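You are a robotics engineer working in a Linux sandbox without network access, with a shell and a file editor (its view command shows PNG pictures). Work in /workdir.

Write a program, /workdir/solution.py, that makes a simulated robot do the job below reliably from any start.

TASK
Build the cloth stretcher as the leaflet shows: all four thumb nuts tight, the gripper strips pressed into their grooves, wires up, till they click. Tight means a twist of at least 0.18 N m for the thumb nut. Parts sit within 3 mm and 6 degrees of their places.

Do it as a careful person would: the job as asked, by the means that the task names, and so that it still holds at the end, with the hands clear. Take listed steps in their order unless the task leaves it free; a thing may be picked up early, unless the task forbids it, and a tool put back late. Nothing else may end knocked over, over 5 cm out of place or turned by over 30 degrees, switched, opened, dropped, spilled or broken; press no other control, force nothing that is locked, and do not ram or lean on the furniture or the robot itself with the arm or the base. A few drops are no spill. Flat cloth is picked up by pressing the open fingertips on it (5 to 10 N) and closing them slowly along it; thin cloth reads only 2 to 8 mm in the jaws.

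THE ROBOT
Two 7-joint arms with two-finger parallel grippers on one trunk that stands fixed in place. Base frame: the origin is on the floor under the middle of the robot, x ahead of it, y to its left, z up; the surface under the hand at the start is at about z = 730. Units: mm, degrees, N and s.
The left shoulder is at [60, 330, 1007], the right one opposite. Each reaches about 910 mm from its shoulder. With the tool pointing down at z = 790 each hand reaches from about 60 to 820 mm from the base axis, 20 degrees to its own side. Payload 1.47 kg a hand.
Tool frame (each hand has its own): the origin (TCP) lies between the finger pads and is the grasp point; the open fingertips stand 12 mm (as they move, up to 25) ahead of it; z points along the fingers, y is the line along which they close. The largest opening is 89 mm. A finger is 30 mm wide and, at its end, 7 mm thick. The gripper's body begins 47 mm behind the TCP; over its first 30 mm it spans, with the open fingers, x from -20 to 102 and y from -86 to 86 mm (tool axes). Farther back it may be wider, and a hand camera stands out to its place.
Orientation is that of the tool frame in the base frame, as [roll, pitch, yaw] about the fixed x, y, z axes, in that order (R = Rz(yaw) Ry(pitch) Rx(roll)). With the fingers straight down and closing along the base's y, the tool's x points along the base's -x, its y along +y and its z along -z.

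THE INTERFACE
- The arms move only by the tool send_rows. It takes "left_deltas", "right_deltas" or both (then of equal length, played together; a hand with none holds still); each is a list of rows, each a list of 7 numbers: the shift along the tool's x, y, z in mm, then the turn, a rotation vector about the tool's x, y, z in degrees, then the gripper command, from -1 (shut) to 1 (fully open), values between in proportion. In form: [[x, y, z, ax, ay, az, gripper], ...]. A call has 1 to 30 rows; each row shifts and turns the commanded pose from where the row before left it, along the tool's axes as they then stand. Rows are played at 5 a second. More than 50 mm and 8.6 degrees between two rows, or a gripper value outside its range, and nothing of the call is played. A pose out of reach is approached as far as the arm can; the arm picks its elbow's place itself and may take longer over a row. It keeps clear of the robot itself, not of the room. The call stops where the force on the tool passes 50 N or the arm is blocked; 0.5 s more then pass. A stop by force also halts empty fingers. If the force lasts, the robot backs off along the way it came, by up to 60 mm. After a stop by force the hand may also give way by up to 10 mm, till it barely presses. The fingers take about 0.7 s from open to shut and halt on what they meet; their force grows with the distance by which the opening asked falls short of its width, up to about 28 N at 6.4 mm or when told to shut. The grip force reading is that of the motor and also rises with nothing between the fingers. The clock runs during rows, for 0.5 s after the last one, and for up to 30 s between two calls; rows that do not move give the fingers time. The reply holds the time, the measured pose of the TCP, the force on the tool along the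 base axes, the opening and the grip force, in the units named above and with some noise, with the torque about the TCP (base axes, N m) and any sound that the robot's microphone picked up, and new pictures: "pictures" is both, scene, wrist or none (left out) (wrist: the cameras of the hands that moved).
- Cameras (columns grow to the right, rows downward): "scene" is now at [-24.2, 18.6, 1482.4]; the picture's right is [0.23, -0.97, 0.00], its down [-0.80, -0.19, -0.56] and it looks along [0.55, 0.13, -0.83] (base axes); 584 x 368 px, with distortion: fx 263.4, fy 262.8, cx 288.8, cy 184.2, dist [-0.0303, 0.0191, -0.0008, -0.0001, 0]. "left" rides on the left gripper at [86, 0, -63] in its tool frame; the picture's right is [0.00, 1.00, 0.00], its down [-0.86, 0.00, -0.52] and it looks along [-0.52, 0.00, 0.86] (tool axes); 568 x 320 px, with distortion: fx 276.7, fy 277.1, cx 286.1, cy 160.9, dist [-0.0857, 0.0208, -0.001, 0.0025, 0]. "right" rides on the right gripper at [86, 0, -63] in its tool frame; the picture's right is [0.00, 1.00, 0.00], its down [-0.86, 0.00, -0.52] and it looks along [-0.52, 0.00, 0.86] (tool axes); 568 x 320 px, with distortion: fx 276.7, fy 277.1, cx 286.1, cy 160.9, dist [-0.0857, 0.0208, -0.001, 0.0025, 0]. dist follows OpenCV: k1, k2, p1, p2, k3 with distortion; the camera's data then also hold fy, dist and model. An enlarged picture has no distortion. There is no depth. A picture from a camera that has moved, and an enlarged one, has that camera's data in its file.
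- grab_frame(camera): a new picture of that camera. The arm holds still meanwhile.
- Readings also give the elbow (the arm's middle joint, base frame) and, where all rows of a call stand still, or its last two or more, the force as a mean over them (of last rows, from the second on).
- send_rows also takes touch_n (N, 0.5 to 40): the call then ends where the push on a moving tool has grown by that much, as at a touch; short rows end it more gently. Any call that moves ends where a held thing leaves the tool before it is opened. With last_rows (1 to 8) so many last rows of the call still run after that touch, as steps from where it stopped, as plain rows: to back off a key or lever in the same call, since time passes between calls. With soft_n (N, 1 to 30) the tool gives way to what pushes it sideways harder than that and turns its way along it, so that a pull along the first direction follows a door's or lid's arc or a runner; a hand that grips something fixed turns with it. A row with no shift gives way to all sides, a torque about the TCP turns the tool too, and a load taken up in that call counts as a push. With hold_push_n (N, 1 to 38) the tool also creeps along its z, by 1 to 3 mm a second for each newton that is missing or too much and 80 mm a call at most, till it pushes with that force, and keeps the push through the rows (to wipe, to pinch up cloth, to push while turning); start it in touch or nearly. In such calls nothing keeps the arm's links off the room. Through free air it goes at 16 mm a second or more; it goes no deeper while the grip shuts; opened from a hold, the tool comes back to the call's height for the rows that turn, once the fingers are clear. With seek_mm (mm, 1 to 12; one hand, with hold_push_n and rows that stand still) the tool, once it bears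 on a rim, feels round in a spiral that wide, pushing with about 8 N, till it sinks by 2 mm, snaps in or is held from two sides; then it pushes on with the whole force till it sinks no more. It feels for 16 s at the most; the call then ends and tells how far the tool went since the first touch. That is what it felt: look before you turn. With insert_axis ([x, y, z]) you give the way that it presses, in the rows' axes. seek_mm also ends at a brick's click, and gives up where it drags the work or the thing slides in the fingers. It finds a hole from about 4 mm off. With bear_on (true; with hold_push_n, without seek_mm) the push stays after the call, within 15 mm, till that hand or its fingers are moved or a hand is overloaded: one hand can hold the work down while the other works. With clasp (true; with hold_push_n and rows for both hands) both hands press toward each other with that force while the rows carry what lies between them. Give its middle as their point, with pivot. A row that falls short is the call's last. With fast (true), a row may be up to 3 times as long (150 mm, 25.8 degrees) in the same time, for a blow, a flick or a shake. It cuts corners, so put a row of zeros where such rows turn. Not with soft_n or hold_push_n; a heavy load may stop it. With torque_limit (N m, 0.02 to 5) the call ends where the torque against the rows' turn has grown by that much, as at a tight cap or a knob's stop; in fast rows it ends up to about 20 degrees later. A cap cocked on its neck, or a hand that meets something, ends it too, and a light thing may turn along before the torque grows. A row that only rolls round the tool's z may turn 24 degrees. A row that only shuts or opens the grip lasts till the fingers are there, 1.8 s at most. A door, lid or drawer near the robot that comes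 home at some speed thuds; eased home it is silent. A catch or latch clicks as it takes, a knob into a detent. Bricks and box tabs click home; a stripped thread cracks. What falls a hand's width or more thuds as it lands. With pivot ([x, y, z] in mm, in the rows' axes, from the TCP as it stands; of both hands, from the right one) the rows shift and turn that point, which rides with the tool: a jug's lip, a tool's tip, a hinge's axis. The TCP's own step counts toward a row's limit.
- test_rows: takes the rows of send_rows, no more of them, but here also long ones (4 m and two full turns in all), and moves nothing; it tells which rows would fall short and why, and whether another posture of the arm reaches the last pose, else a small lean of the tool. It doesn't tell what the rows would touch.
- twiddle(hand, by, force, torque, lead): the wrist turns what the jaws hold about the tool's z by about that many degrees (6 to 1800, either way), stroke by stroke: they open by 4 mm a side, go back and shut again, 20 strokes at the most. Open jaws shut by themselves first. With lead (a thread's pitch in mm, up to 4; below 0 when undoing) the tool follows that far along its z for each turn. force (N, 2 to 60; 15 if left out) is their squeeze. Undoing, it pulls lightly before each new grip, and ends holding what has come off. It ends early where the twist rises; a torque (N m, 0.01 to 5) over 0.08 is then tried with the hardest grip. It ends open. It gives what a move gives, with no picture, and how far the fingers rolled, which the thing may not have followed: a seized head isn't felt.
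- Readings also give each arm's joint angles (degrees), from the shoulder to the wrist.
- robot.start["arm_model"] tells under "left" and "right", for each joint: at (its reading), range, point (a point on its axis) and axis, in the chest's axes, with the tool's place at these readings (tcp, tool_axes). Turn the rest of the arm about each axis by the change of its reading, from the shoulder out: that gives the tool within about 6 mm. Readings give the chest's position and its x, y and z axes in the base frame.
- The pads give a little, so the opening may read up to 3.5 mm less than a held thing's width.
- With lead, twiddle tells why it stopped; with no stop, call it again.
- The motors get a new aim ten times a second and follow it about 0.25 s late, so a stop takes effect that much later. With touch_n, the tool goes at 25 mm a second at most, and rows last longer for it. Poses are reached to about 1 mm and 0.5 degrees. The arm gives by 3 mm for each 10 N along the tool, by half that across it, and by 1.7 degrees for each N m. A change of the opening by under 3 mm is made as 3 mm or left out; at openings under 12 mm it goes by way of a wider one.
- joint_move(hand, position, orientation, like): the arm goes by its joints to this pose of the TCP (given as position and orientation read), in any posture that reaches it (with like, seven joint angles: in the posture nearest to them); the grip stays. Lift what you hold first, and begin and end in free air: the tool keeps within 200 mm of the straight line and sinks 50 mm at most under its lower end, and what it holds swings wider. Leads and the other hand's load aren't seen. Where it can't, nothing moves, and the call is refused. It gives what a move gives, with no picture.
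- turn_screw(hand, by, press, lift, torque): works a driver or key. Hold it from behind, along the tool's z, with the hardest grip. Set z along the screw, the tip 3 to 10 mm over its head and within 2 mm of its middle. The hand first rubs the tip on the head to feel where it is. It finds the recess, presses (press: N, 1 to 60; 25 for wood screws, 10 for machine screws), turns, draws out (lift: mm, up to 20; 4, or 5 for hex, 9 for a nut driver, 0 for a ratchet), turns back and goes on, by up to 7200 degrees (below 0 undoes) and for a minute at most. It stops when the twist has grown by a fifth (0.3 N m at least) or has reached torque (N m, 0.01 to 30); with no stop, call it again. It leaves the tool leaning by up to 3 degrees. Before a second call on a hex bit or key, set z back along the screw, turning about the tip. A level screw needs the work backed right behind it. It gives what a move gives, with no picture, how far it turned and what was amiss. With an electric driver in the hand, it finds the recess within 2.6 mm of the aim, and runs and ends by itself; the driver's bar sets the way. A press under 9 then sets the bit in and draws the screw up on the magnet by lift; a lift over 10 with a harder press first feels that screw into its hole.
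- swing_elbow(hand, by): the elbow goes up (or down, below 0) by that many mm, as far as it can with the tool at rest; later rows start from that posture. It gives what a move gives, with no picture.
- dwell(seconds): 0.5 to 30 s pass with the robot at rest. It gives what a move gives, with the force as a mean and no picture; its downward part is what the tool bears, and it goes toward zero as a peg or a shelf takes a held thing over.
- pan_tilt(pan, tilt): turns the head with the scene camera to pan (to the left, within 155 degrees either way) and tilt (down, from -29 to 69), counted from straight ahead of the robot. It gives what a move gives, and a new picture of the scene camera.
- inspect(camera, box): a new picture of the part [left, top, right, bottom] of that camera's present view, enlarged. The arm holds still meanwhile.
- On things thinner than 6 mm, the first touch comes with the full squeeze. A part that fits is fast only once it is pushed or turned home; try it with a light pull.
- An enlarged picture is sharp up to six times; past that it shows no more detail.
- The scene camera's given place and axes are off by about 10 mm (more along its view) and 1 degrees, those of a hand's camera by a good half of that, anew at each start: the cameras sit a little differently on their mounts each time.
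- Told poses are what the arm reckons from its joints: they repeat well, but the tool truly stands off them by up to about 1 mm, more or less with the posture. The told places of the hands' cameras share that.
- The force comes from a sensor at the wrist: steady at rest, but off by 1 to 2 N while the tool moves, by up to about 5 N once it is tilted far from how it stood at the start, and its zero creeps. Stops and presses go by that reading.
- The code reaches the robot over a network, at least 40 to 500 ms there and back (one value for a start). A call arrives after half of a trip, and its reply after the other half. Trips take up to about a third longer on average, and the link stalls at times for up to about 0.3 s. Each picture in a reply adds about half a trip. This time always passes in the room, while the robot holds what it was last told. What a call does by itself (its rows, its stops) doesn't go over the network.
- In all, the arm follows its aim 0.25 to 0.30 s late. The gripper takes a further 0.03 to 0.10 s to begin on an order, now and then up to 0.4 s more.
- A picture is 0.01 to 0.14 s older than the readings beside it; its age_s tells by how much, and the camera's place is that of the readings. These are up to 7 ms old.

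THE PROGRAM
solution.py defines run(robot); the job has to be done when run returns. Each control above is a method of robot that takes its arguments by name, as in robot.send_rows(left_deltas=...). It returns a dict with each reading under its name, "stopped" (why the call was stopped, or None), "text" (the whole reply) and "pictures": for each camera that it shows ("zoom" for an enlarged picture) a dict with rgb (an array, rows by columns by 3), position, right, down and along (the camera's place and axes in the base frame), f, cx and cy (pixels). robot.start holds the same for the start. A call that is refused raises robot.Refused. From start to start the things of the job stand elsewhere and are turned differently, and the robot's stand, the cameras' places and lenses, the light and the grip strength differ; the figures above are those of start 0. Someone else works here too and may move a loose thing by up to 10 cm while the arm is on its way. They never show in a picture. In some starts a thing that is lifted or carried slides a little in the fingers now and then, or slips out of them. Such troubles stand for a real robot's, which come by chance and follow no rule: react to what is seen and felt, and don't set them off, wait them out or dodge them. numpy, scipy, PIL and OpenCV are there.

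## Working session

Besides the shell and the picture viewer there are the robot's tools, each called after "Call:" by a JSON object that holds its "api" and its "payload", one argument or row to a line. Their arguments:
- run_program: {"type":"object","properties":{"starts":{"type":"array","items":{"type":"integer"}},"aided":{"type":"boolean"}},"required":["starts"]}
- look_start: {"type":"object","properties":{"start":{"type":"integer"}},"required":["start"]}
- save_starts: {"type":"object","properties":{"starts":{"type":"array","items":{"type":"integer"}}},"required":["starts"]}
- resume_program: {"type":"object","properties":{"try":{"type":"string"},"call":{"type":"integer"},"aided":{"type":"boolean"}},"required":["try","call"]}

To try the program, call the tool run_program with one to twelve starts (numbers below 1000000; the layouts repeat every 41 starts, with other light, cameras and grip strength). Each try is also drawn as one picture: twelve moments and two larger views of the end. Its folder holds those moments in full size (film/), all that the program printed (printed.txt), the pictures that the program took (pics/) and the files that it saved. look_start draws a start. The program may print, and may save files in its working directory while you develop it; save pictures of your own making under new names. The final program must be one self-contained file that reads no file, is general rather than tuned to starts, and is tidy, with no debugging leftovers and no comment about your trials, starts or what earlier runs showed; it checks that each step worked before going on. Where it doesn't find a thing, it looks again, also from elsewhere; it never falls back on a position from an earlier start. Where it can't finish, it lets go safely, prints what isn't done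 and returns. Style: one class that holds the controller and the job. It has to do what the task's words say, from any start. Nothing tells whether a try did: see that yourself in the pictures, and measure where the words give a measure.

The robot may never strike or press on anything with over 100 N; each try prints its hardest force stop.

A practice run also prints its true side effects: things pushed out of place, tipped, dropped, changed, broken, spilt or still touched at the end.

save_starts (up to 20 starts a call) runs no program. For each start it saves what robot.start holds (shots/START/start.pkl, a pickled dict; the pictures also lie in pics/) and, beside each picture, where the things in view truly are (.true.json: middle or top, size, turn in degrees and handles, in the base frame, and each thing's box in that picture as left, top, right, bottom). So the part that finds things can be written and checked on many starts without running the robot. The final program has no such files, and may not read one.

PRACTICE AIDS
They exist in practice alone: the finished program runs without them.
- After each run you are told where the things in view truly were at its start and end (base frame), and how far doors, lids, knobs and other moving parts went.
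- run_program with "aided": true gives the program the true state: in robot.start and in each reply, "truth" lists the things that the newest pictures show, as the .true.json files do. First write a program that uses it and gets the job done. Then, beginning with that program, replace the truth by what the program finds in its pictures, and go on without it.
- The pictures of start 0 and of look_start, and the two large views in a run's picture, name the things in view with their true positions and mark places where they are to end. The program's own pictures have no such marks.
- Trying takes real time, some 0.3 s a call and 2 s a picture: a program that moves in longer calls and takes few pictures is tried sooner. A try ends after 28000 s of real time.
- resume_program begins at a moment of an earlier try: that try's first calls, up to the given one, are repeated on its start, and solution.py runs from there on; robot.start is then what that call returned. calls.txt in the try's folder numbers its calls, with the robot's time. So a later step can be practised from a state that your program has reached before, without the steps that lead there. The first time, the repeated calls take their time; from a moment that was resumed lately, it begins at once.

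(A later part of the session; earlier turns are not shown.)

View /tmp/a.png

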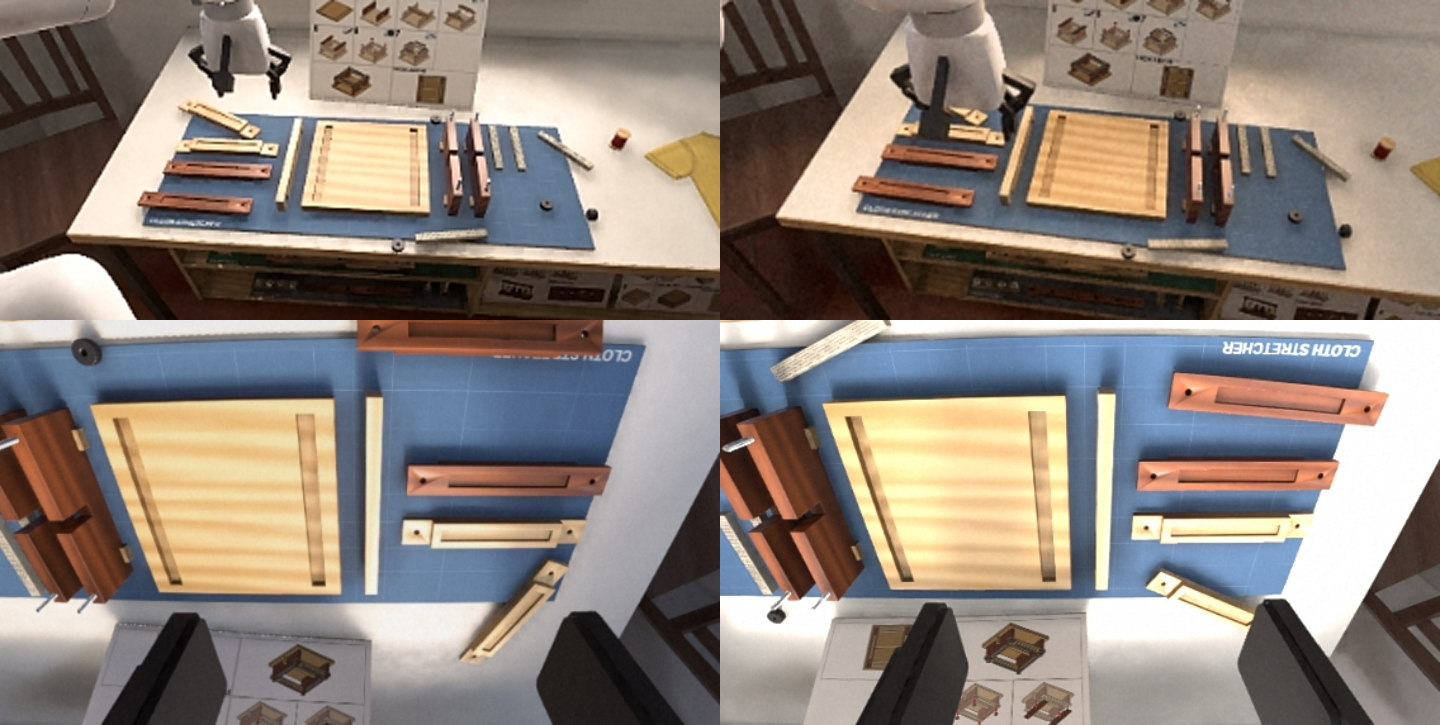

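```bash
cd /workdir && wc -l src/*.py && cat src/00_head.py src/10_class.py
```

```text
   368 src/00_head.py
   279 src/10_class.py
   209 src/20_see.py
   365 src/30_find.py
   270 src/40_pick.py
   249 src/50_build.py
    53 src/60_fasten.py
    78 src/70_run.py
  1871 total
"""Builds the cloth stretcher: cheeks, brace, cross rails, side rails, thumb nuts, gripper strips.

Lengths are in mm, angles in degrees, poses are 4 x 4 matrices. A part's own frame has its origin in the
middle of its underside, x along its length and z up.
"""
import contextlib
import itertools
from types import SimpleNamespace as Record

import cv2
import numpy as np
from scipy.spatial.transform import Rotation

HANDS = ('left', 'right')
OTHER = {'left': 'right', 'right': 'left'}
SIDE = {'left': 1, 'right': -1}
UP = np.array([0., 0., 1.])


# ---------------------------------------------------------------- geometry

def shift(x=0., y=0., z=0.):
    pose = np.eye(4)
    pose[:3, 3] = x, y, z
    return pose


def turn(x=0., y=0., z=0.):
    pose = np.eye(4)
    pose[:3, :3] = cv2.Rodrigues(np.radians([x, y, z], dtype=float))[0]
    return pose


def frame(axes, origin):
    pose = np.eye(4)
    pose[:3, :3], pose[:3, 3] = axes, origin
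    return pose


def inverse(pose):
    return frame(pose[:3, :3].T, -pose[:3, :3].T @ pose[:3, 3])


def apply(pose, points):
    return np.asarray(points, float) @ pose[:3, :3].T + pose[:3, 3]


def rotation_of(pose):
    return np.degrees(Rotation.from_matrix(pose[:3, :3]).as_rotvec())


def heading(vector):
    return float(np.degrees(np.arctan2(vector[1], vector[0])))


def wrap(angle, period=360):
    return (angle + period / 2) % period - period / 2


def norm(vector):
    return float(np.linalg.norm(vector))


def unit(vector):
    return vector / np.maximum(np.linalg.norm(vector, axis=-1, keepdims=True), 1e-9)


def ramp(value, zero, one):
    return np.clip((value - zero) / (one - zero), 0, 1)


def angle_between(a, b):
    return float(np.degrees(np.arccos(np.clip(unit(a) @ unit(b), -1, 1))))


def swing(a, b):
    """The smallest turn that takes direction a to direction b."""
    return turn(*unit(np.cross(a, b)) * angle_between(a, b))


def apart(a, b):
    """Distance and angle between two poses."""
    return norm(a[:3, 3] - b[:3, 3]), norm(rotation_of(inverse(a) @ b))


def nudged(pose, step):
    """The pose shifted and turned about its own origin, along its parent's axes."""
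    return frame(turn(*step[3:])[:3, :3] @ pose[:3, :3], pose[:3, 3] + step[:3])


def blend(a, b, share):
    return nudged(a, share * np.r_[b[:3, 3] - a[:3, 3], rotation_of(b @ inverse(a))])


def boxes(*spans):
    """Boxes from (x0, x1, y0, y1, z0, z1), as an array of lower and upper corners."""
    return np.sort(np.array(spans, float).reshape(-1, 3, 2), axis=2).transpose(0, 2, 1)


def placed(*posed_boxes):
    """Middles, axes and half sizes of the boxes of several (pose, boxes) pairs."""
    return (np.concatenate([apply(pose, b.mean(1)) for pose, b in posed_boxes]),
            np.concatenate([np.broadcast_to(pose[:3, :3], (len(b), 3, 3)) for pose, b in posed_boxes]),
            np.concatenate([(b[:, 1] - b[:, 0]) / 2 for _, b in posed_boxes]))


def lowest(pose, spans):
    middle, axes, half = placed((pose, spans))
    return float((middle[:, 2] - (abs(axes[:, 2]) * half).sum(1)).min())


def corners(part):
    """The corners of a loose part's outer box."""
    return apply(part.pose, list(itertools.product(*zip(part.shape.bulk.min((0, 1)), part.shape.bulk.max((0, 1))))))


def gap(first, second, far=60.):
    """The least separation between two sets of placed boxes; below 0 where they overlap."""
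    (ca, ra, ha), (cb, rb, hb) = first, second
    ea, eb = (np.einsum('nij,nj->ni', abs(r), h) for r, h in ((ra, ha), (rb, hb)))
    i, j = np.nonzero((abs(ca[:, None] - cb) - ea[:, None] - eb).max(2) < far)
    if not len(i):
        return far
    a, b = ra[i].transpose(0, 2, 1), rb[j].transpose(0, 2, 1)
    axes = np.concatenate([a, b, unit(np.cross(a[:, :, None], b[:, None]).reshape(-1, 9, 3))], axis=1)
    span = (abs(axes @ ra[i]) @ ha[i, :, None] + abs(axes @ rb[j]) @ hb[j, :, None])[..., 0]
    free = abs(axes @ (cb[j] - ca[i])[..., None])[..., 0] - span
    return min(far, float(np.where(span > 1e-3, free, -1e3).max(1).min()))


def hidden(points, eye, solids):
    """Which points lie behind one of the placed boxes, seen from the eye."""
    middle, axes, half = solids
    start = np.einsum('bi,bij->bj', eye - middle, axes)
    ray = (points - eye) @ axes
    ray = np.where(abs(ray) < 1e-6, 1e-6, ray)
    half = (half - .2)[:, None]
    low, high = (-half - start[:, None]) / ray, (half - start[:, None]) / ray
    enter, leave = np.minimum(low, high).max(2), np.maximum(low, high).min(2)
    return ((enter < leave) & (enter < 1) & (leave > 0)).any(0)


# ---------------------------------------------------------------- the kit and the gripper

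def make_shape(size, colour, solid, rings=(), posts=(), round_body=False):
    """A part's model: boxes, rings (x, z, radius, facing, rim) and upright posts (x, z0, z1, radius)."""
    points, tangents, weights = [np.zeros((0, 3))], [np.zeros((0, 3))], [np.zeros(0)]
    for box, axis in itertools.product([] if round_body else solid, range(3)):
        u, v = (axis + 1) % 3, (axis + 2) % 3
        length = box[1, axis] - box[0, axis]
        count = int(np.clip(length / 2, 3, 10 + length / 9))
        for a, b in itertools.product(box[:, u], box[:, v]):
            line = np.zeros((count, 3))
            line[:, axis], line[:, u], line[:, v] = box[0, axis] + length * (np.arange(count) + .5) / count, a, b
            filled = 0
            for du, dv in itertools.product((-.05, .05), repeat=2):
                probe = (line + du * np.eye(3)[u] + dv * np.eye(3)[v])[:, None]
                filled = filled + ((probe > solid[:, 0]) & (probe < solid[:, 1])).all(2).any(1)
            line = line[filled == 1]
            points.append(line)
            tangents.append(np.tile(np.eye(3)[axis], (len(line), 1)))
            weights.append(np.ones(len(line)))
    bulk = solid
    if posts and not round_body:
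        bulk = np.concatenate([solid, boxes(*[(x - r, x + r, -r, r, z0, z1) for x, z0, z1, r in posts])])
    if round_body:
        bulk = boxes((-size[0] / 2, size[0] / 2, -size[1] / 2, size[1] / 2, 0, size[2]))
    return Record(size=np.array(size, float), colour=colour, solid=solid, bulk=bulk, rings=rings, posts=posts,
                  points=np.concatenate(points), tangents=np.concatenate(tangents), middle=np.array([0, 0, size[2] / 2]))


def rail_boxes(lap_low, lap_high):
    return boxes((-81.5, 81.5, -18, 18, 0, 13), (-81.5, 81.5, 8.5, 18, 13, 18), (-81.5, 81.5, -18, -8.5, 13, 18),
                 *[(s * 70.6, s * 81.5, -8.5, 8.5, 13, 18) for s in (-1, 1)],
                 *[(s * 81.5, s * 118, -18, 18, lap_low, lap_high) for s in (-1, 1)])


def holes(low, high):
    return [(x, z, 3.45, facing, False) for x in (-100, 100) for z, facing in ((low, -1), (high, 1))]


SHAPES = {
    'base': make_shape((260, 260, 18), 'pale', boxes(
        (-130, 130, -130, 130, 0, 8), (-130, 130, -90.5, 90.5, 8, 18),
        *[(-130, 130, s * 109.5, s * 130, 8, 18) for s in (-1, 1)],
        *[(s * 115.5, s * 130, t * 90.5, t * 109.5, 8, 18) for s in (-1, 1) for t in (-1, 1)])),
    'cheek': make_shape((230, 18, 70), 'brown', boxes(
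        (-115, 115, -9, 9, 0, 28.5), *[(s * 8.5, s * 115, -9, 9, 28.5, 70) for s in (-1, 1)]),
        rings=[(x, 100, 2.3, 1, False) for x in (-100, 100)], posts=[(x, 70, 100, 3) for x in (-100, 100)]),
    'brace': make_shape((250, 16, 36), 'pale', boxes(
        (-125, 125, -8, 8, 18.2, 36), (-90.5, 90.5, -8, 8, 0, 18.2), *[(s * 109.8, s * 125, -8, 8, 0, 18.2) for s in (-1, 1)])),
    'cross rail': make_shape((236, 36, 18), 'pale', rail_boxes(0, 9), rings=holes(0, 9)),
    'side rail': make_shape((236, 36, 18), 'brown', rail_boxes(9, 18), rings=holes(9, 18)),
    'nut': make_shape((26, 26, 14), 'black', boxes(
        (-8.3, 8.3, -8.3, 8.3, 4, 13), (-11, 11, -4.5, 4.5, 4, 13), (-4.5, 4.5, -11, 11, 4, 13), (-6, 6, -6, 6, 1, 4)),
        rings=[(0, 13.8, 12.3, 1, True), (0, 3.3, 12.3, -1, True), (0, 0, 9.2, -1, True), (0, 13.2, 3.3, 1, False), (0, .8, 3.3, -1, False)],
        posts=[(0, 3, 14, 12.8)], round_body=True),
    'strip': make_shape((140, 16, 13), 'grey', boxes((-70, 70, -8, 8, 0, 13))),
    'mat': make_shape((350, 900, 8), 'blue', boxes((-175, 175, -450, 450, 0, 8))),
}
TABLE_FRONT, STANDS = -205, (-178, -232)
CHEEK_STANDS = boxes(*[(x - 13, x + 13, y + s * 9.5, y + s * 16, 8, 20) for x in (-80, 80) for y in STANDS for s in (-1, 1)])

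# The leaflet in a frame at the middle of its foot: its bulk, and spots on it with and without a drawing.
LEAFLET = boxes(*[(.53 * z - 4, 195, -214, 214, z, z + 34) for z in range(0, 270, 34)])
DRAWN = apply(turn(y=28), [(0, y, z) for z, row in ((222, (151, 51, -50, -150)), (134, (151, 51, -50)), (52, (100, -100))) for y in row])
BLANK = apply(turn(y=28), [(0, y, z) for z, row in ((222, (100, 0, -100)), (180, (151, 51, -50)), (134, (100, 0, -150)),
                                                    (52, (170, 30, -40, -160))) for y in row])

# The leaflet's steps: each kind of part with its places in the base's frame, whose x runs along the slots.
PLACES = {
    'cheek': [shift(0, y, 8) for y in (100, -100)],
    'brace': [shift(0, 0, 18.7) @ turn(z=90)],
    'cross rail': [shift(x, 0, 78) @ turn(z=90) for x in (100, -100)],
    'side rail': [shift(0, y, 78) for y in (100, -100)],
    'nut': [shift(x, y, 96) for x in (100, -100) for y in (100, -100)],
    'strip': [shift(x, 0, 90.5) @ turn(z=90) for x in (100, -100)] + [shift(0, y, 90.5) for y in (100, -100)],
}
FINISHED = boxes((-130, 130, -130, 130, 0, 18), (-118, 118, -118, 118, 18, 110))

# How each kind is held: spots along it and heights of the fingertips over its underside. How it goes in: its slope, and as heights
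# over its place, where it enters, meets the rim that sets its ends, is levelled and may be let go. Last, the kinds that take it.
HOLDS = {kind: Record(spots=spots, heights=heights, slope=slope, depth=depth, rim=rim, level=level, home=home, seats=seats)
         for kind, spots, heights, slope, (depth, rim, level, home), seats in (
    ('cheek', (-26, 26, -55, 55), (35,), 1.6, (10, 10, 4.5, 2.5), ()),
    ('brace', (0, -28, 28, -55, 55), (15, 10, 22), 1.6, (60, 18, 12.5, 2.5), ('cheek',)),
    ('cross rail', (0, -25, 25, -55, 55), (3, 6, 9), 1.6, (30, 30, 21, 2.5), ('cheek',)),
    ('side rail', (0, -25, 25, -55, 55), (3, 6, 9), 1.6, (21, 21, 4.5, 2.5), ('cheek',)),
    ('nut', (0,), (2.5, 4.5, 7, 10), 0, (12, 12, 12, 9), ('side rail',)),
    ('strip', (0, -20, 20, -40, 40), (7, 3), .9, (5.5, 5.5, 4.5, 3.6), ('cross rail', 'side rail')))}

THREAD_PITCH, TIGHT, HARDEST_PRESS = 1., .3, 36.
WIRY = .016
OPEN = 89.
WRIST_BACK, WRIST_OUT = 247., 76.
UPPER_ARM, FOREARM, FOREARM_KINK = 297.7, 351.2, 12.75
REST_JOINTS = [-55, -15, 0, 125, 0, 70, 0]
GIVE = np.array([.15, .15, .3, 1.7, 1.7, 1.7])
FINGERS_DOWN = turn(x=180)


def elbow_for(wrist):
    """Where the raised elbow is for a wrist; both from the shoulder."""
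    along = unit(wrist)
    out = min((UPPER_ARM ** 2 - FOREARM ** 2 + wrist @ wrist) / (2 * norm(wrist)), UPPER_ARM)
    return out * along + unit(UP - along[2] * along) * np.sqrt(max(UPPER_ARM ** 2 - out ** 2, 0))


def limb(start, end):
    """The pose and box of an arm's link between two points."""
    return shift(*start) @ swing(UP + 1e-6, end - start), boxes((-45, 45, -45, 45, 0, norm(end - start)))


def fingertip(width):
    """How far the fingertips stand ahead of the TCP at this opening."""
    return float(np.sqrt(54.7 ** 2 - (width / 2 - 9) ** 2)) - 29.8


def gripper_boxes(width):
    """Two boxes for the fingers' ends, then the rest of the hand with its camera and the wrist."""
    inner, tip = width / 2, fingertip(width)
    spans = [(-16, 16, s * inner, s * (inner + 7), tip - 42, tip) for s in (-1, 1)]
    for s in (-1, 1):
        spans += [(-10, 10, s * inner, s * (inner + 14), tip - 42, tip - 8),
                  (-15, 15, s * min(inner, 14), s * (inner + 20), -47, tip - 34),
                  (-8, 8, s * 20, s * (55 + .36 * width), -88, tip - 52)]
    return boxes(*spans, (-28, 28, -53, 53, -90, -46), (-40, 40, -53, 53, -160, -90), (-58, -30, -18, 18, -120, -80),
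                 (30, 114, -22, 22, -125, -58), (-60, 60, -60, 60, -300, -160))


def outline(shape, eye):
    """Points and tangents of the edges that may show from the eye, in the part's frame."""
    points, tangents = [shape.points], [shape.tangents]
    for x, z, radius, facing, rim in shape.rings:
        angles = np.linspace(0, 2 * np.pi, 40 if rim else 14, endpoint=False)
        out = np.c_[np.cos(angles), np.sin(angles), 0 * angles]
        ring = radius * out + (x, 0, z)
        seen = ((eye[2] - z) * facing > 0) | (rim & (((eye - ring) * out).sum(1) > 0))
        points.append(ring[seen])
        tangents.append(np.cross(UP, out)[seen])
    for x, low, high, radius in shape.posts:
        sight = eye - (x, 0, (low + high) / 2)
        if norm(sight[:2]) > max(1.5 * radius, .2 * abs(sight[2])):
            out = unit(sight * (1, 1, 0))
            back = radius / norm(sight[:2])
            for s in (-1, 1):
                side = back * out + s * np.sqrt(1 - back ** 2) * np.cross(UP, out)
                points.append(radius * side + (x, 0, 0) + np.linspace(low + 2, high - 2, int((high - low) / 2.5))[:, None] * UP)
                tangents.append(np.tile(UP, (len(points[-1]), 1)))
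    return np.concatenate(points), np.concatenate(tangents)


# ---------------------------------------------------------------- pictures

def told_camera(picture):
    u, _, v = np.linalg.svd(np.array([picture['right'], picture['down'], picture['along']], float).T)
    return frame(u @ v, picture['position'])


def project(picture, points):
    """Pixels of points given in the camera's frame; those behind or far beside it land far outside."""
    x, y = np.clip(points[..., :2] / np.maximum(points[..., 2:], 1e-3), -2, 2).reshape(-1, 2).T
    if 'dist' in picture:
        k1, k2, p1, p2, k3 = picture['dist']
        r2 = x * x + y * y
        radial = 1 + r2 * (k1 + r2 * (k2 + r2 * k3))
        x, y = x * radial + 2 * p1 * x * y + p2 * (r2 + 2 * x * x), y * radial + p1 * (r2 + 2 * y * y) + 2 * p2 * x * y
    pixels = np.c_[x * picture['f'] + picture['cx'], y * picture.get('fy', picture['f']) + picture['cy']]
    return np.where(points[..., 2:] > 5, pixels.reshape(points.shape[:-1] + (2,)), -1e4)


def within(picture, pixels, margin=3):
    height, width = picture['rgb'].shape[:2]
    return ((pixels > margin - .5) & (pixels < (width - .5 - margin, height - .5 - margin))).all(-1)


def sample(image, pixels):
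    return cv2.remap(image, pixels.astype(np.float32), None, cv2.INTER_LINEAR, borderMode=cv2.BORDER_REPLICATE)


def silhouette(picture, camera, solids):
    """1 where one of the placed boxes shows in the picture, else 0."""
< truncated lines 333-369 >
...ets = step * np.arange(-int(reach / step) - 2, int(reach / step) + 3)
    line = pixels[:, None] + offsets[:, None] * normals[:, None]
    aside = (normals[:, ::-1] * (1, -1))[:, None] * 1.2 * 1.5 ** level
    profile = sum(sample(view.cache[level], line + k * aside) for k in (-1, 0, 1)) / 3
    slope = np.linalg.norm(profile[:, 2:] - profile[:, :-2], axis=2)
    before, middle, after = slope[:, :-2], slope[:, 1:-1], slope[:, 2:]
    peak = (middle >= before) & (middle > after)
    fine = .5 * (before - after) / np.minimum(before - 2 * middle + after, -1e-9)
    return offsets[2:-2] + step * np.where(peak, fine, 0), peak * middle / (np.linalg.norm(profile[:, 2:-2], axis=2) + 70), step


class Trouble(Exception):
    """A step did not work out; the job looks again and retries."""


class StretcherJob:

    def __init__(self, robot):
        self.robot = robot
        self.reading = dict(robot.start)
        self.shoulder = {hand: np.array(robot.start['chest position']) + np.array(robot.start['arm_model'][hand]['point'][1])
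                         for hand in HANDS}
        self.grip = {hand: 1. for hand in HANDS}
        self.held = {hand: None for hand in HANDS}
        self.aim = {hand: self.tool(hand) for hand in HANDS}
        self.unloaded = {hand: self.wrench(hand) for hand in HANDS}
        self.told_mount = {'scene': np.eye(4)}
        self.mount = {camera: Record(pose=np.eye(4), kind='error') for camera in (*HANDS, 'scene')}
        self.white = {}
        self.base = self.mat = None
        self.parts = []
        self.fixtures = []
        self.mirages = []
        self.setbacks = []
        self.dead_ends = []
        self.scene_pose = None
        self.table = 730.
        self.parked = {hand: placed(*self.whole_arm(hand, self.rest_pose(hand), 25)) for hand in HANDS}

    # ------------------------------------------------------------ readings and rows

    def call(self, control, **arguments):
        try:
            reply = getattr(self.robot, control)(**arguments)
        except self.robot.Refused as refusal:
            raise Trouble(f'{control} was refused: {refusal}')
        self.reading.update(reply)
        if 'hand' in arguments:
            self.aim[arguments['hand']] = self.tool(arguments['hand'])
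        return reply

    def tool(self, hand):
        axes = Rotation.from_euler('xyz', self.reading[hand + '_orientation'], degrees=True).as_matrix()
        return frame(axes, self.reading[hand + '_position'])

    def width(self, hand):
        return self.reading[hand + '_grip_width']

    def wrench(self, hand):
        return np.r_[self.reading[hand + '_ft_force'], self.reading[hand + '_torque']]

    def load(self, hand):
        """Force and torque on the tool beyond those it last had in free air."""
        return self.wrench(hand) - self.unloaded[hand]

    def still(self, hand, count=1):
        return [[0.] * 6 + [self.grip[hand]]] * count

    def rows(self, hand, path, pace, ease=True):
        """Rows along a list of poses, with at most pace (mm, degrees) in each."""
        marks = np.r_[0, np.cumsum([max(np.divide(apart(a, b), pace)) + 1e-9 for a, b in zip(path, path[1:])])]
        count = int(np.ceil(marks[-1] + (1 if ease and marks[-1] > .5 else 0)))
        steps = np.ones(count)
        if ease and count > 2:
            steps[[0, -1]] = .5
        rows, last = [], path[0]
        for mark in np.cumsum(steps) / steps.sum() * marks[-1]:
            k = min(np.searchsorted(marks, mark), len(path) - 1)
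            pose = blend(path[k - 1], path[k], (mark - marks[k - 1]) / (marks[k] - marks[k - 1]))
            step = inverse(last) @ pose
            rows.append([*step[:3, 3].tolist(), *rotation_of(step).tolist(), self.grip[hand]])
            last = pose
        return rows

    def send(self, hand, rows, **options):
        for first in range(0, len(rows), 30):
            reply = self.call('send_rows', **{hand + '_deltas': rows[first:first + 30]}, **options)
            self.follow(hand, rows[first:first + 30], reply['stopped'], options.get('fast'))
            if reply['stopped']:
                break
        self.check_load(hand)
        return reply

    def follow(self, hand, rows, stopped, in_air):
        """Keeps track of the commanded pose, which the arm meets only roughly and leaves under a load."""
        if in_air and not stopped:
            self.unloaded[hand] = self.wrench(hand)
        felt, poses = nudged(self.tool(hand), -GIVE * self.load(hand)), [self.aim[hand]]
        for row in rows:
            start, end = poses[-1], poses[-1] @ shift(*row[:3]) @ turn(*row[3:6])
            poses += [blend(start, end, share) for share in ((.25, .5, .75, 1) if stopped else (1,))]
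        told = min(poses, key=lambda pose: norm((pose - felt)[:3, 3])) if stopped else poses[-1]
        shares = ramp(np.array(apart(told, felt)), np.array([.7, .35]), np.array([1.5, .75]))
        self.aim[hand] = blend(told, felt, np.repeat(.3 + .7 * shares, 3))

    def line(self, hand, goal, pace=(25, 6), **options):
        """A straight move; returns the reply."""
        return self.send(hand, self.rows(hand, [self.aim[hand], goal], pace) + self.still(hand), **options)

    def set_jaws(self, hand, width):
        self.grip[hand] = float(np.clip(2 * width / OPEN - 1, -1, 1))
        return self.send(hand, self.still(hand))

    # ------------------------------------------------------------ reach and clearance

    def polar(self, hand, pose):
        """Radius and bearing from the shoulder, height, lean (two numbers) and the wrist's twist."""
        out = pose[:3, 3] - self.shoulder[hand]
        local = turn(z=-heading(out)) @ pose
        lean = swing(-UP, local[:3, 2])
        return np.r_[norm(out[:2]), heading(out), pose[2, 3], rotation_of(lean)[:2], heading((inverse(lean) @ local)[:3, 0])]

    def from_polar(self, hand, polar):
        radius, bearing, height, lean_x, lean_y, twist = polar
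        return (shift(*self.shoulder[hand][:2], height) @ turn(z=bearing) @ shift(radius)
                @ turn(lean_x, lean_y) @ turn(z=twist) @ FINGERS_DOWN)

    def wrist(self, hand, pose):
        """Where the wrist is, from the shoulder."""
        along = pose[:3, 2]
        out = pose[:3, 3] - WRIST_BACK * along - self.shoulder[hand]
        bent = unit(out * (1, 1, 0)) + .5 * UP
        return out - WRIST_OUT * unit(bent - along * (bent @ along))

    def wrist_bend(self, hand, pose):
        """How far the tool is bent down and sideways from the forearm, as sines, with the elbow up."""
        wrist = self.wrist(hand, pose)
        forearm = wrist - elbow_for(wrist)
        level = unit(wrist * (1, 1, 0))
        slope = np.arctan2(forearm[2], forearm @ level) - np.radians(FOREARM_KINK)
        return pose[:3, 2] @ (np.sin(slope) * level - np.cos(slope) * UP), pose[:3, 2] @ (-level[1], level[0], 0)

    def strain(self, hand, pose, twist_limit=150):
        """0 for an easy pose, rising to 1 at the limits of the arm, infinite beyond. Poses that have failed cost more."""
        extension, twist = norm(self.wrist(hand, pose)), abs(self.polar(hand, pose)[5])
        ahead = pose[0, 3] - WRIST_BACK * pose[0, 2]
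        shares = (extension - 590) / 52, (215 - extension) / 65, (twist - twist_limit + 40) / 40, (230 - ahead) / 90
        if max(shares) > 1:
            return np.inf
        down, sideways = self.wrist_bend(hand, pose)
        failures = sum(other == hand and (np.array(apart(pose, failed)) < (70, 10)).all() for other, failed in self.dead_ends)
        return sum(max(share, 0) ** 2 for share in shares) + ramp(down, .3, 0) * (.5 + 4 * abs(sideways)) + 2.5 * failures

    def pose_of(self, part, tools=None):
        """Where a part is in the robot's frame; it may be loose, in a hand or on the base."""
        if part.carrier in HANDS:
            return (tools[part.carrier] if tools else self.tool(part.carrier)) @ part.pose
        return self.base.pose @ part.pose if part.carrier == 'base' else part.pose

    def obstacles(self, without=(), extra=()):
        things = [(self.pose_of(part), part.shape.bulk + (0 if part.sure else np.array([[-2], [2]]))) for part in self.parts
                  if part.carrier not in HANDS and not any(part is other for other in without)]
        floor = boxes((-2000, 2000, -2000, 2000, self.table - 100, self.table))
        return placed((np.eye(4), floor), *things, *extra, *[(f.pose, f.boxes) for f in self.fixtures])

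    def elbow(self, hand, pose):
        if pose is None:
            return np.array(self.reading[hand + '_elbow'])
        return self.shoulder[hand] + elbow_for(self.wrist(hand, pose))

    def arm(self, hand, pose=None, room=0.):
        """The hand, the forearm and the load as (pose, boxes) pairs, with room around them; as they stand if no pose is given."""
        elbow, pose, load = self.elbow(hand, pose), self.tool(hand) if pose is None else pose, self.held[hand]
        limbs = [(pose, gripper_boxes(self.width(hand))), limb(pose[:3, 3] - WRIST_BACK * pose[:3, 2], elbow)]
        limbs += [(pose @ load.pose, load.shape.bulk)] if load else []
        return [(where, spans + [[-room], [room]]) for where, spans in limbs]

    def whole_arm(self, hand, pose=None, room=0.):
        """The same with the upper arm and the column under the shoulder."""
        shoulder = self.shoulder[hand]
        limbs = limb(shoulder, self.elbow(hand, pose)), limb(shoulder, shoulder - 260 * UP)
        return self.arm(hand, pose, room) + [(where, spans + [[-room - 15], [room + 15]]) for where, spans in limbs]

    def clearance(self, hand, pose, obstacles):
        """How far the arm and its load keep from the obstacles."""
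        return gap(placed(*self.arm(hand, pose)), obstacles)

    # ------------------------------------------------------------ travel

    def within_reach(self, hand, polar):
        """The polar pose drawn in or pushed out till the arm reaches it."""
        polar = polar.copy()
        for _ in range(60):
            extension = norm(self.wrist(hand, self.from_polar(hand, polar)))
            if 160 < extension < 640:
                break
            polar[0] += -3 if extension > 400 else 3
        return polar

    def route(self, hand, start, goal):
        """Legs of a free path: straight over if possible, else up, across and down."""
        obstacles = self.obstacles(extra=self.whole_arm(OTHER[hand], room=10))
        a, b = self.polar(hand, start), self.polar(hand, goal)
        last_joint = SIDE[hand] * self.reading[hand + '_joint angles'][6]
        a[5] = last_joint + wrap(a[5] - last_joint)
        ends = [self.clearance(hand, pose, obstacles) for pose in (start, goal)]
        best = None
        higher, lower = max(a[2], b[2]), min(a[2], b[2])
        for height in (None, *np.arange(higher, self.table + 420, 25), *np.arange(higher - 25, lower, -25)):
            corners = [a, b] if height is None else [a, np.r_[a[:2], height, a[3:]], np.r_[b[:2], height, b[3:]], b]
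            legs = []
            for p, q in zip(corners, corners[1:]):
                count = int(np.ceil(max(np.abs(q - p) / (15, 1.5, 15, 4, 4, 6))))
                if count:
                    legs.append([self.from_polar(hand, self.within_reach(hand, p + (q - p) * k / count)) for k in range(count + 1)])
            if not legs:
                return [[start, goal]]
            legs[0][0], legs[-1][-1] = start, goal
            worst = 0
            for pose in itertools.chain(*legs):
                wanted = min(22, *[end - 2 + .15 * norm(pose[:3, 3] - p[:3, 3]) for end, p in zip(ends, (start, goal))])
                worst = max(worst, wanted - self.clearance(hand, pose, obstacles))
            if worst <= 0:
                return legs
            if best is None or worst < best[0] - 1:
                best = worst, legs
        return best[1] if best[0] < 14 else None

    def travel(self, hand, goal, optional=False):
        """Takes the hand to a pose through free air. Toward an optional goal it goes as far as it gets."""
        if goal is None:
            raise Trouble(f'the {hand} hand has no free place to go')
        for attempt in range(1 if optional else 4):
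            if attempt == 2 or self.wound_up(hand, goal):
                self.unwind(hand)
            legs = self.route(hand, self.aim[hand], goal)
            if legs:
                rows = [row for leg in legs for row in self.rows(hand, leg, (45, 14) if self.held[hand] else (65, 20))]
                stopped = self.send(hand, rows + self.still(hand), fast=True)['stopped']
                if (np.array(apart(self.tool(hand), goal)) < (2.5, 1.2)).all():
                    return
                if stopped and 'force' in stopped:
                    self.give_up(hand, goal, f'the {hand} hand met something on its way')
        if not optional:
            self.give_up(hand, goal, f'the {hand} hand does not reach its goal')

    def give_up(self, hand, pose, why):
        self.dead_ends.append((hand, pose))
        raise Trouble(why)

    def check_load(self, hand):
        part = self.held[hand]
        if part and self.width(hand) < part.grasp.width - 6:
            self.held[hand] = None
            self.parts = [other for other in self.parts if other is not part]
            raise Trouble(f'the {part.kind} slipped out of the fingers')

    def wound_up(self, hand, goal):
        """Whether the arm has twisted toward its joints' ends, or carries its elbow too far aside for this goal."""
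        joints = np.array(self.reading[hand + '_joint angles'])
        straight = self.wrist_bend(hand, goal)[0] < .35
        return abs(joints[[0, 2, 4]]).max() > 140 or self.elbow_aside(hand) > (70 if straight else 220)

    def elbow_aside(self, hand):
        return norm(self.elbow(hand, None) - self.elbow(hand, self.tool(hand)))

    def rest_pose(self, hand):
        return self.from_polar(hand, (330, 55 * SIDE[hand], self.table + 290, 0, 0, 0))

    def park(self, hand):
        if apart(self.tool(hand), self.rest_pose(hand))[0] > 10:
            self.travel(hand, self.rest_pose(hand))
            if self.elbow_aside(hand) > 70:
                self.unwind(hand)

    def unwind(self, hand):
        """Brings the arm from any posture to its rest, elbow up; a flipped wrist gets there by way of a stretched one."""
        def by_joints(pose):
            angles = Rotation.from_matrix(pose[:3, :3]).as_euler('xyz', degrees=True)
            with contextlib.suppress(Trouble):
                return self.call('joint_move', hand=hand, position=pose[:3, 3].tolist(), orientation=angles.tolist(), like=REST_JOINTS)

        self.back_off(hand, shift(z=max(0, self.table + 290 - self.tool(hand)[2, 3])) @ self.tool(hand), (45, 8))
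        for bearing in (10, -20, 40):
            if by_joints(self.rest_pose(hand)):
                break
            by_joints(self.from_polar(hand, (600, bearing * SIDE[hand], self.table + 420, 0, -80, 0)))
        self.send(hand, self.still(hand))
```

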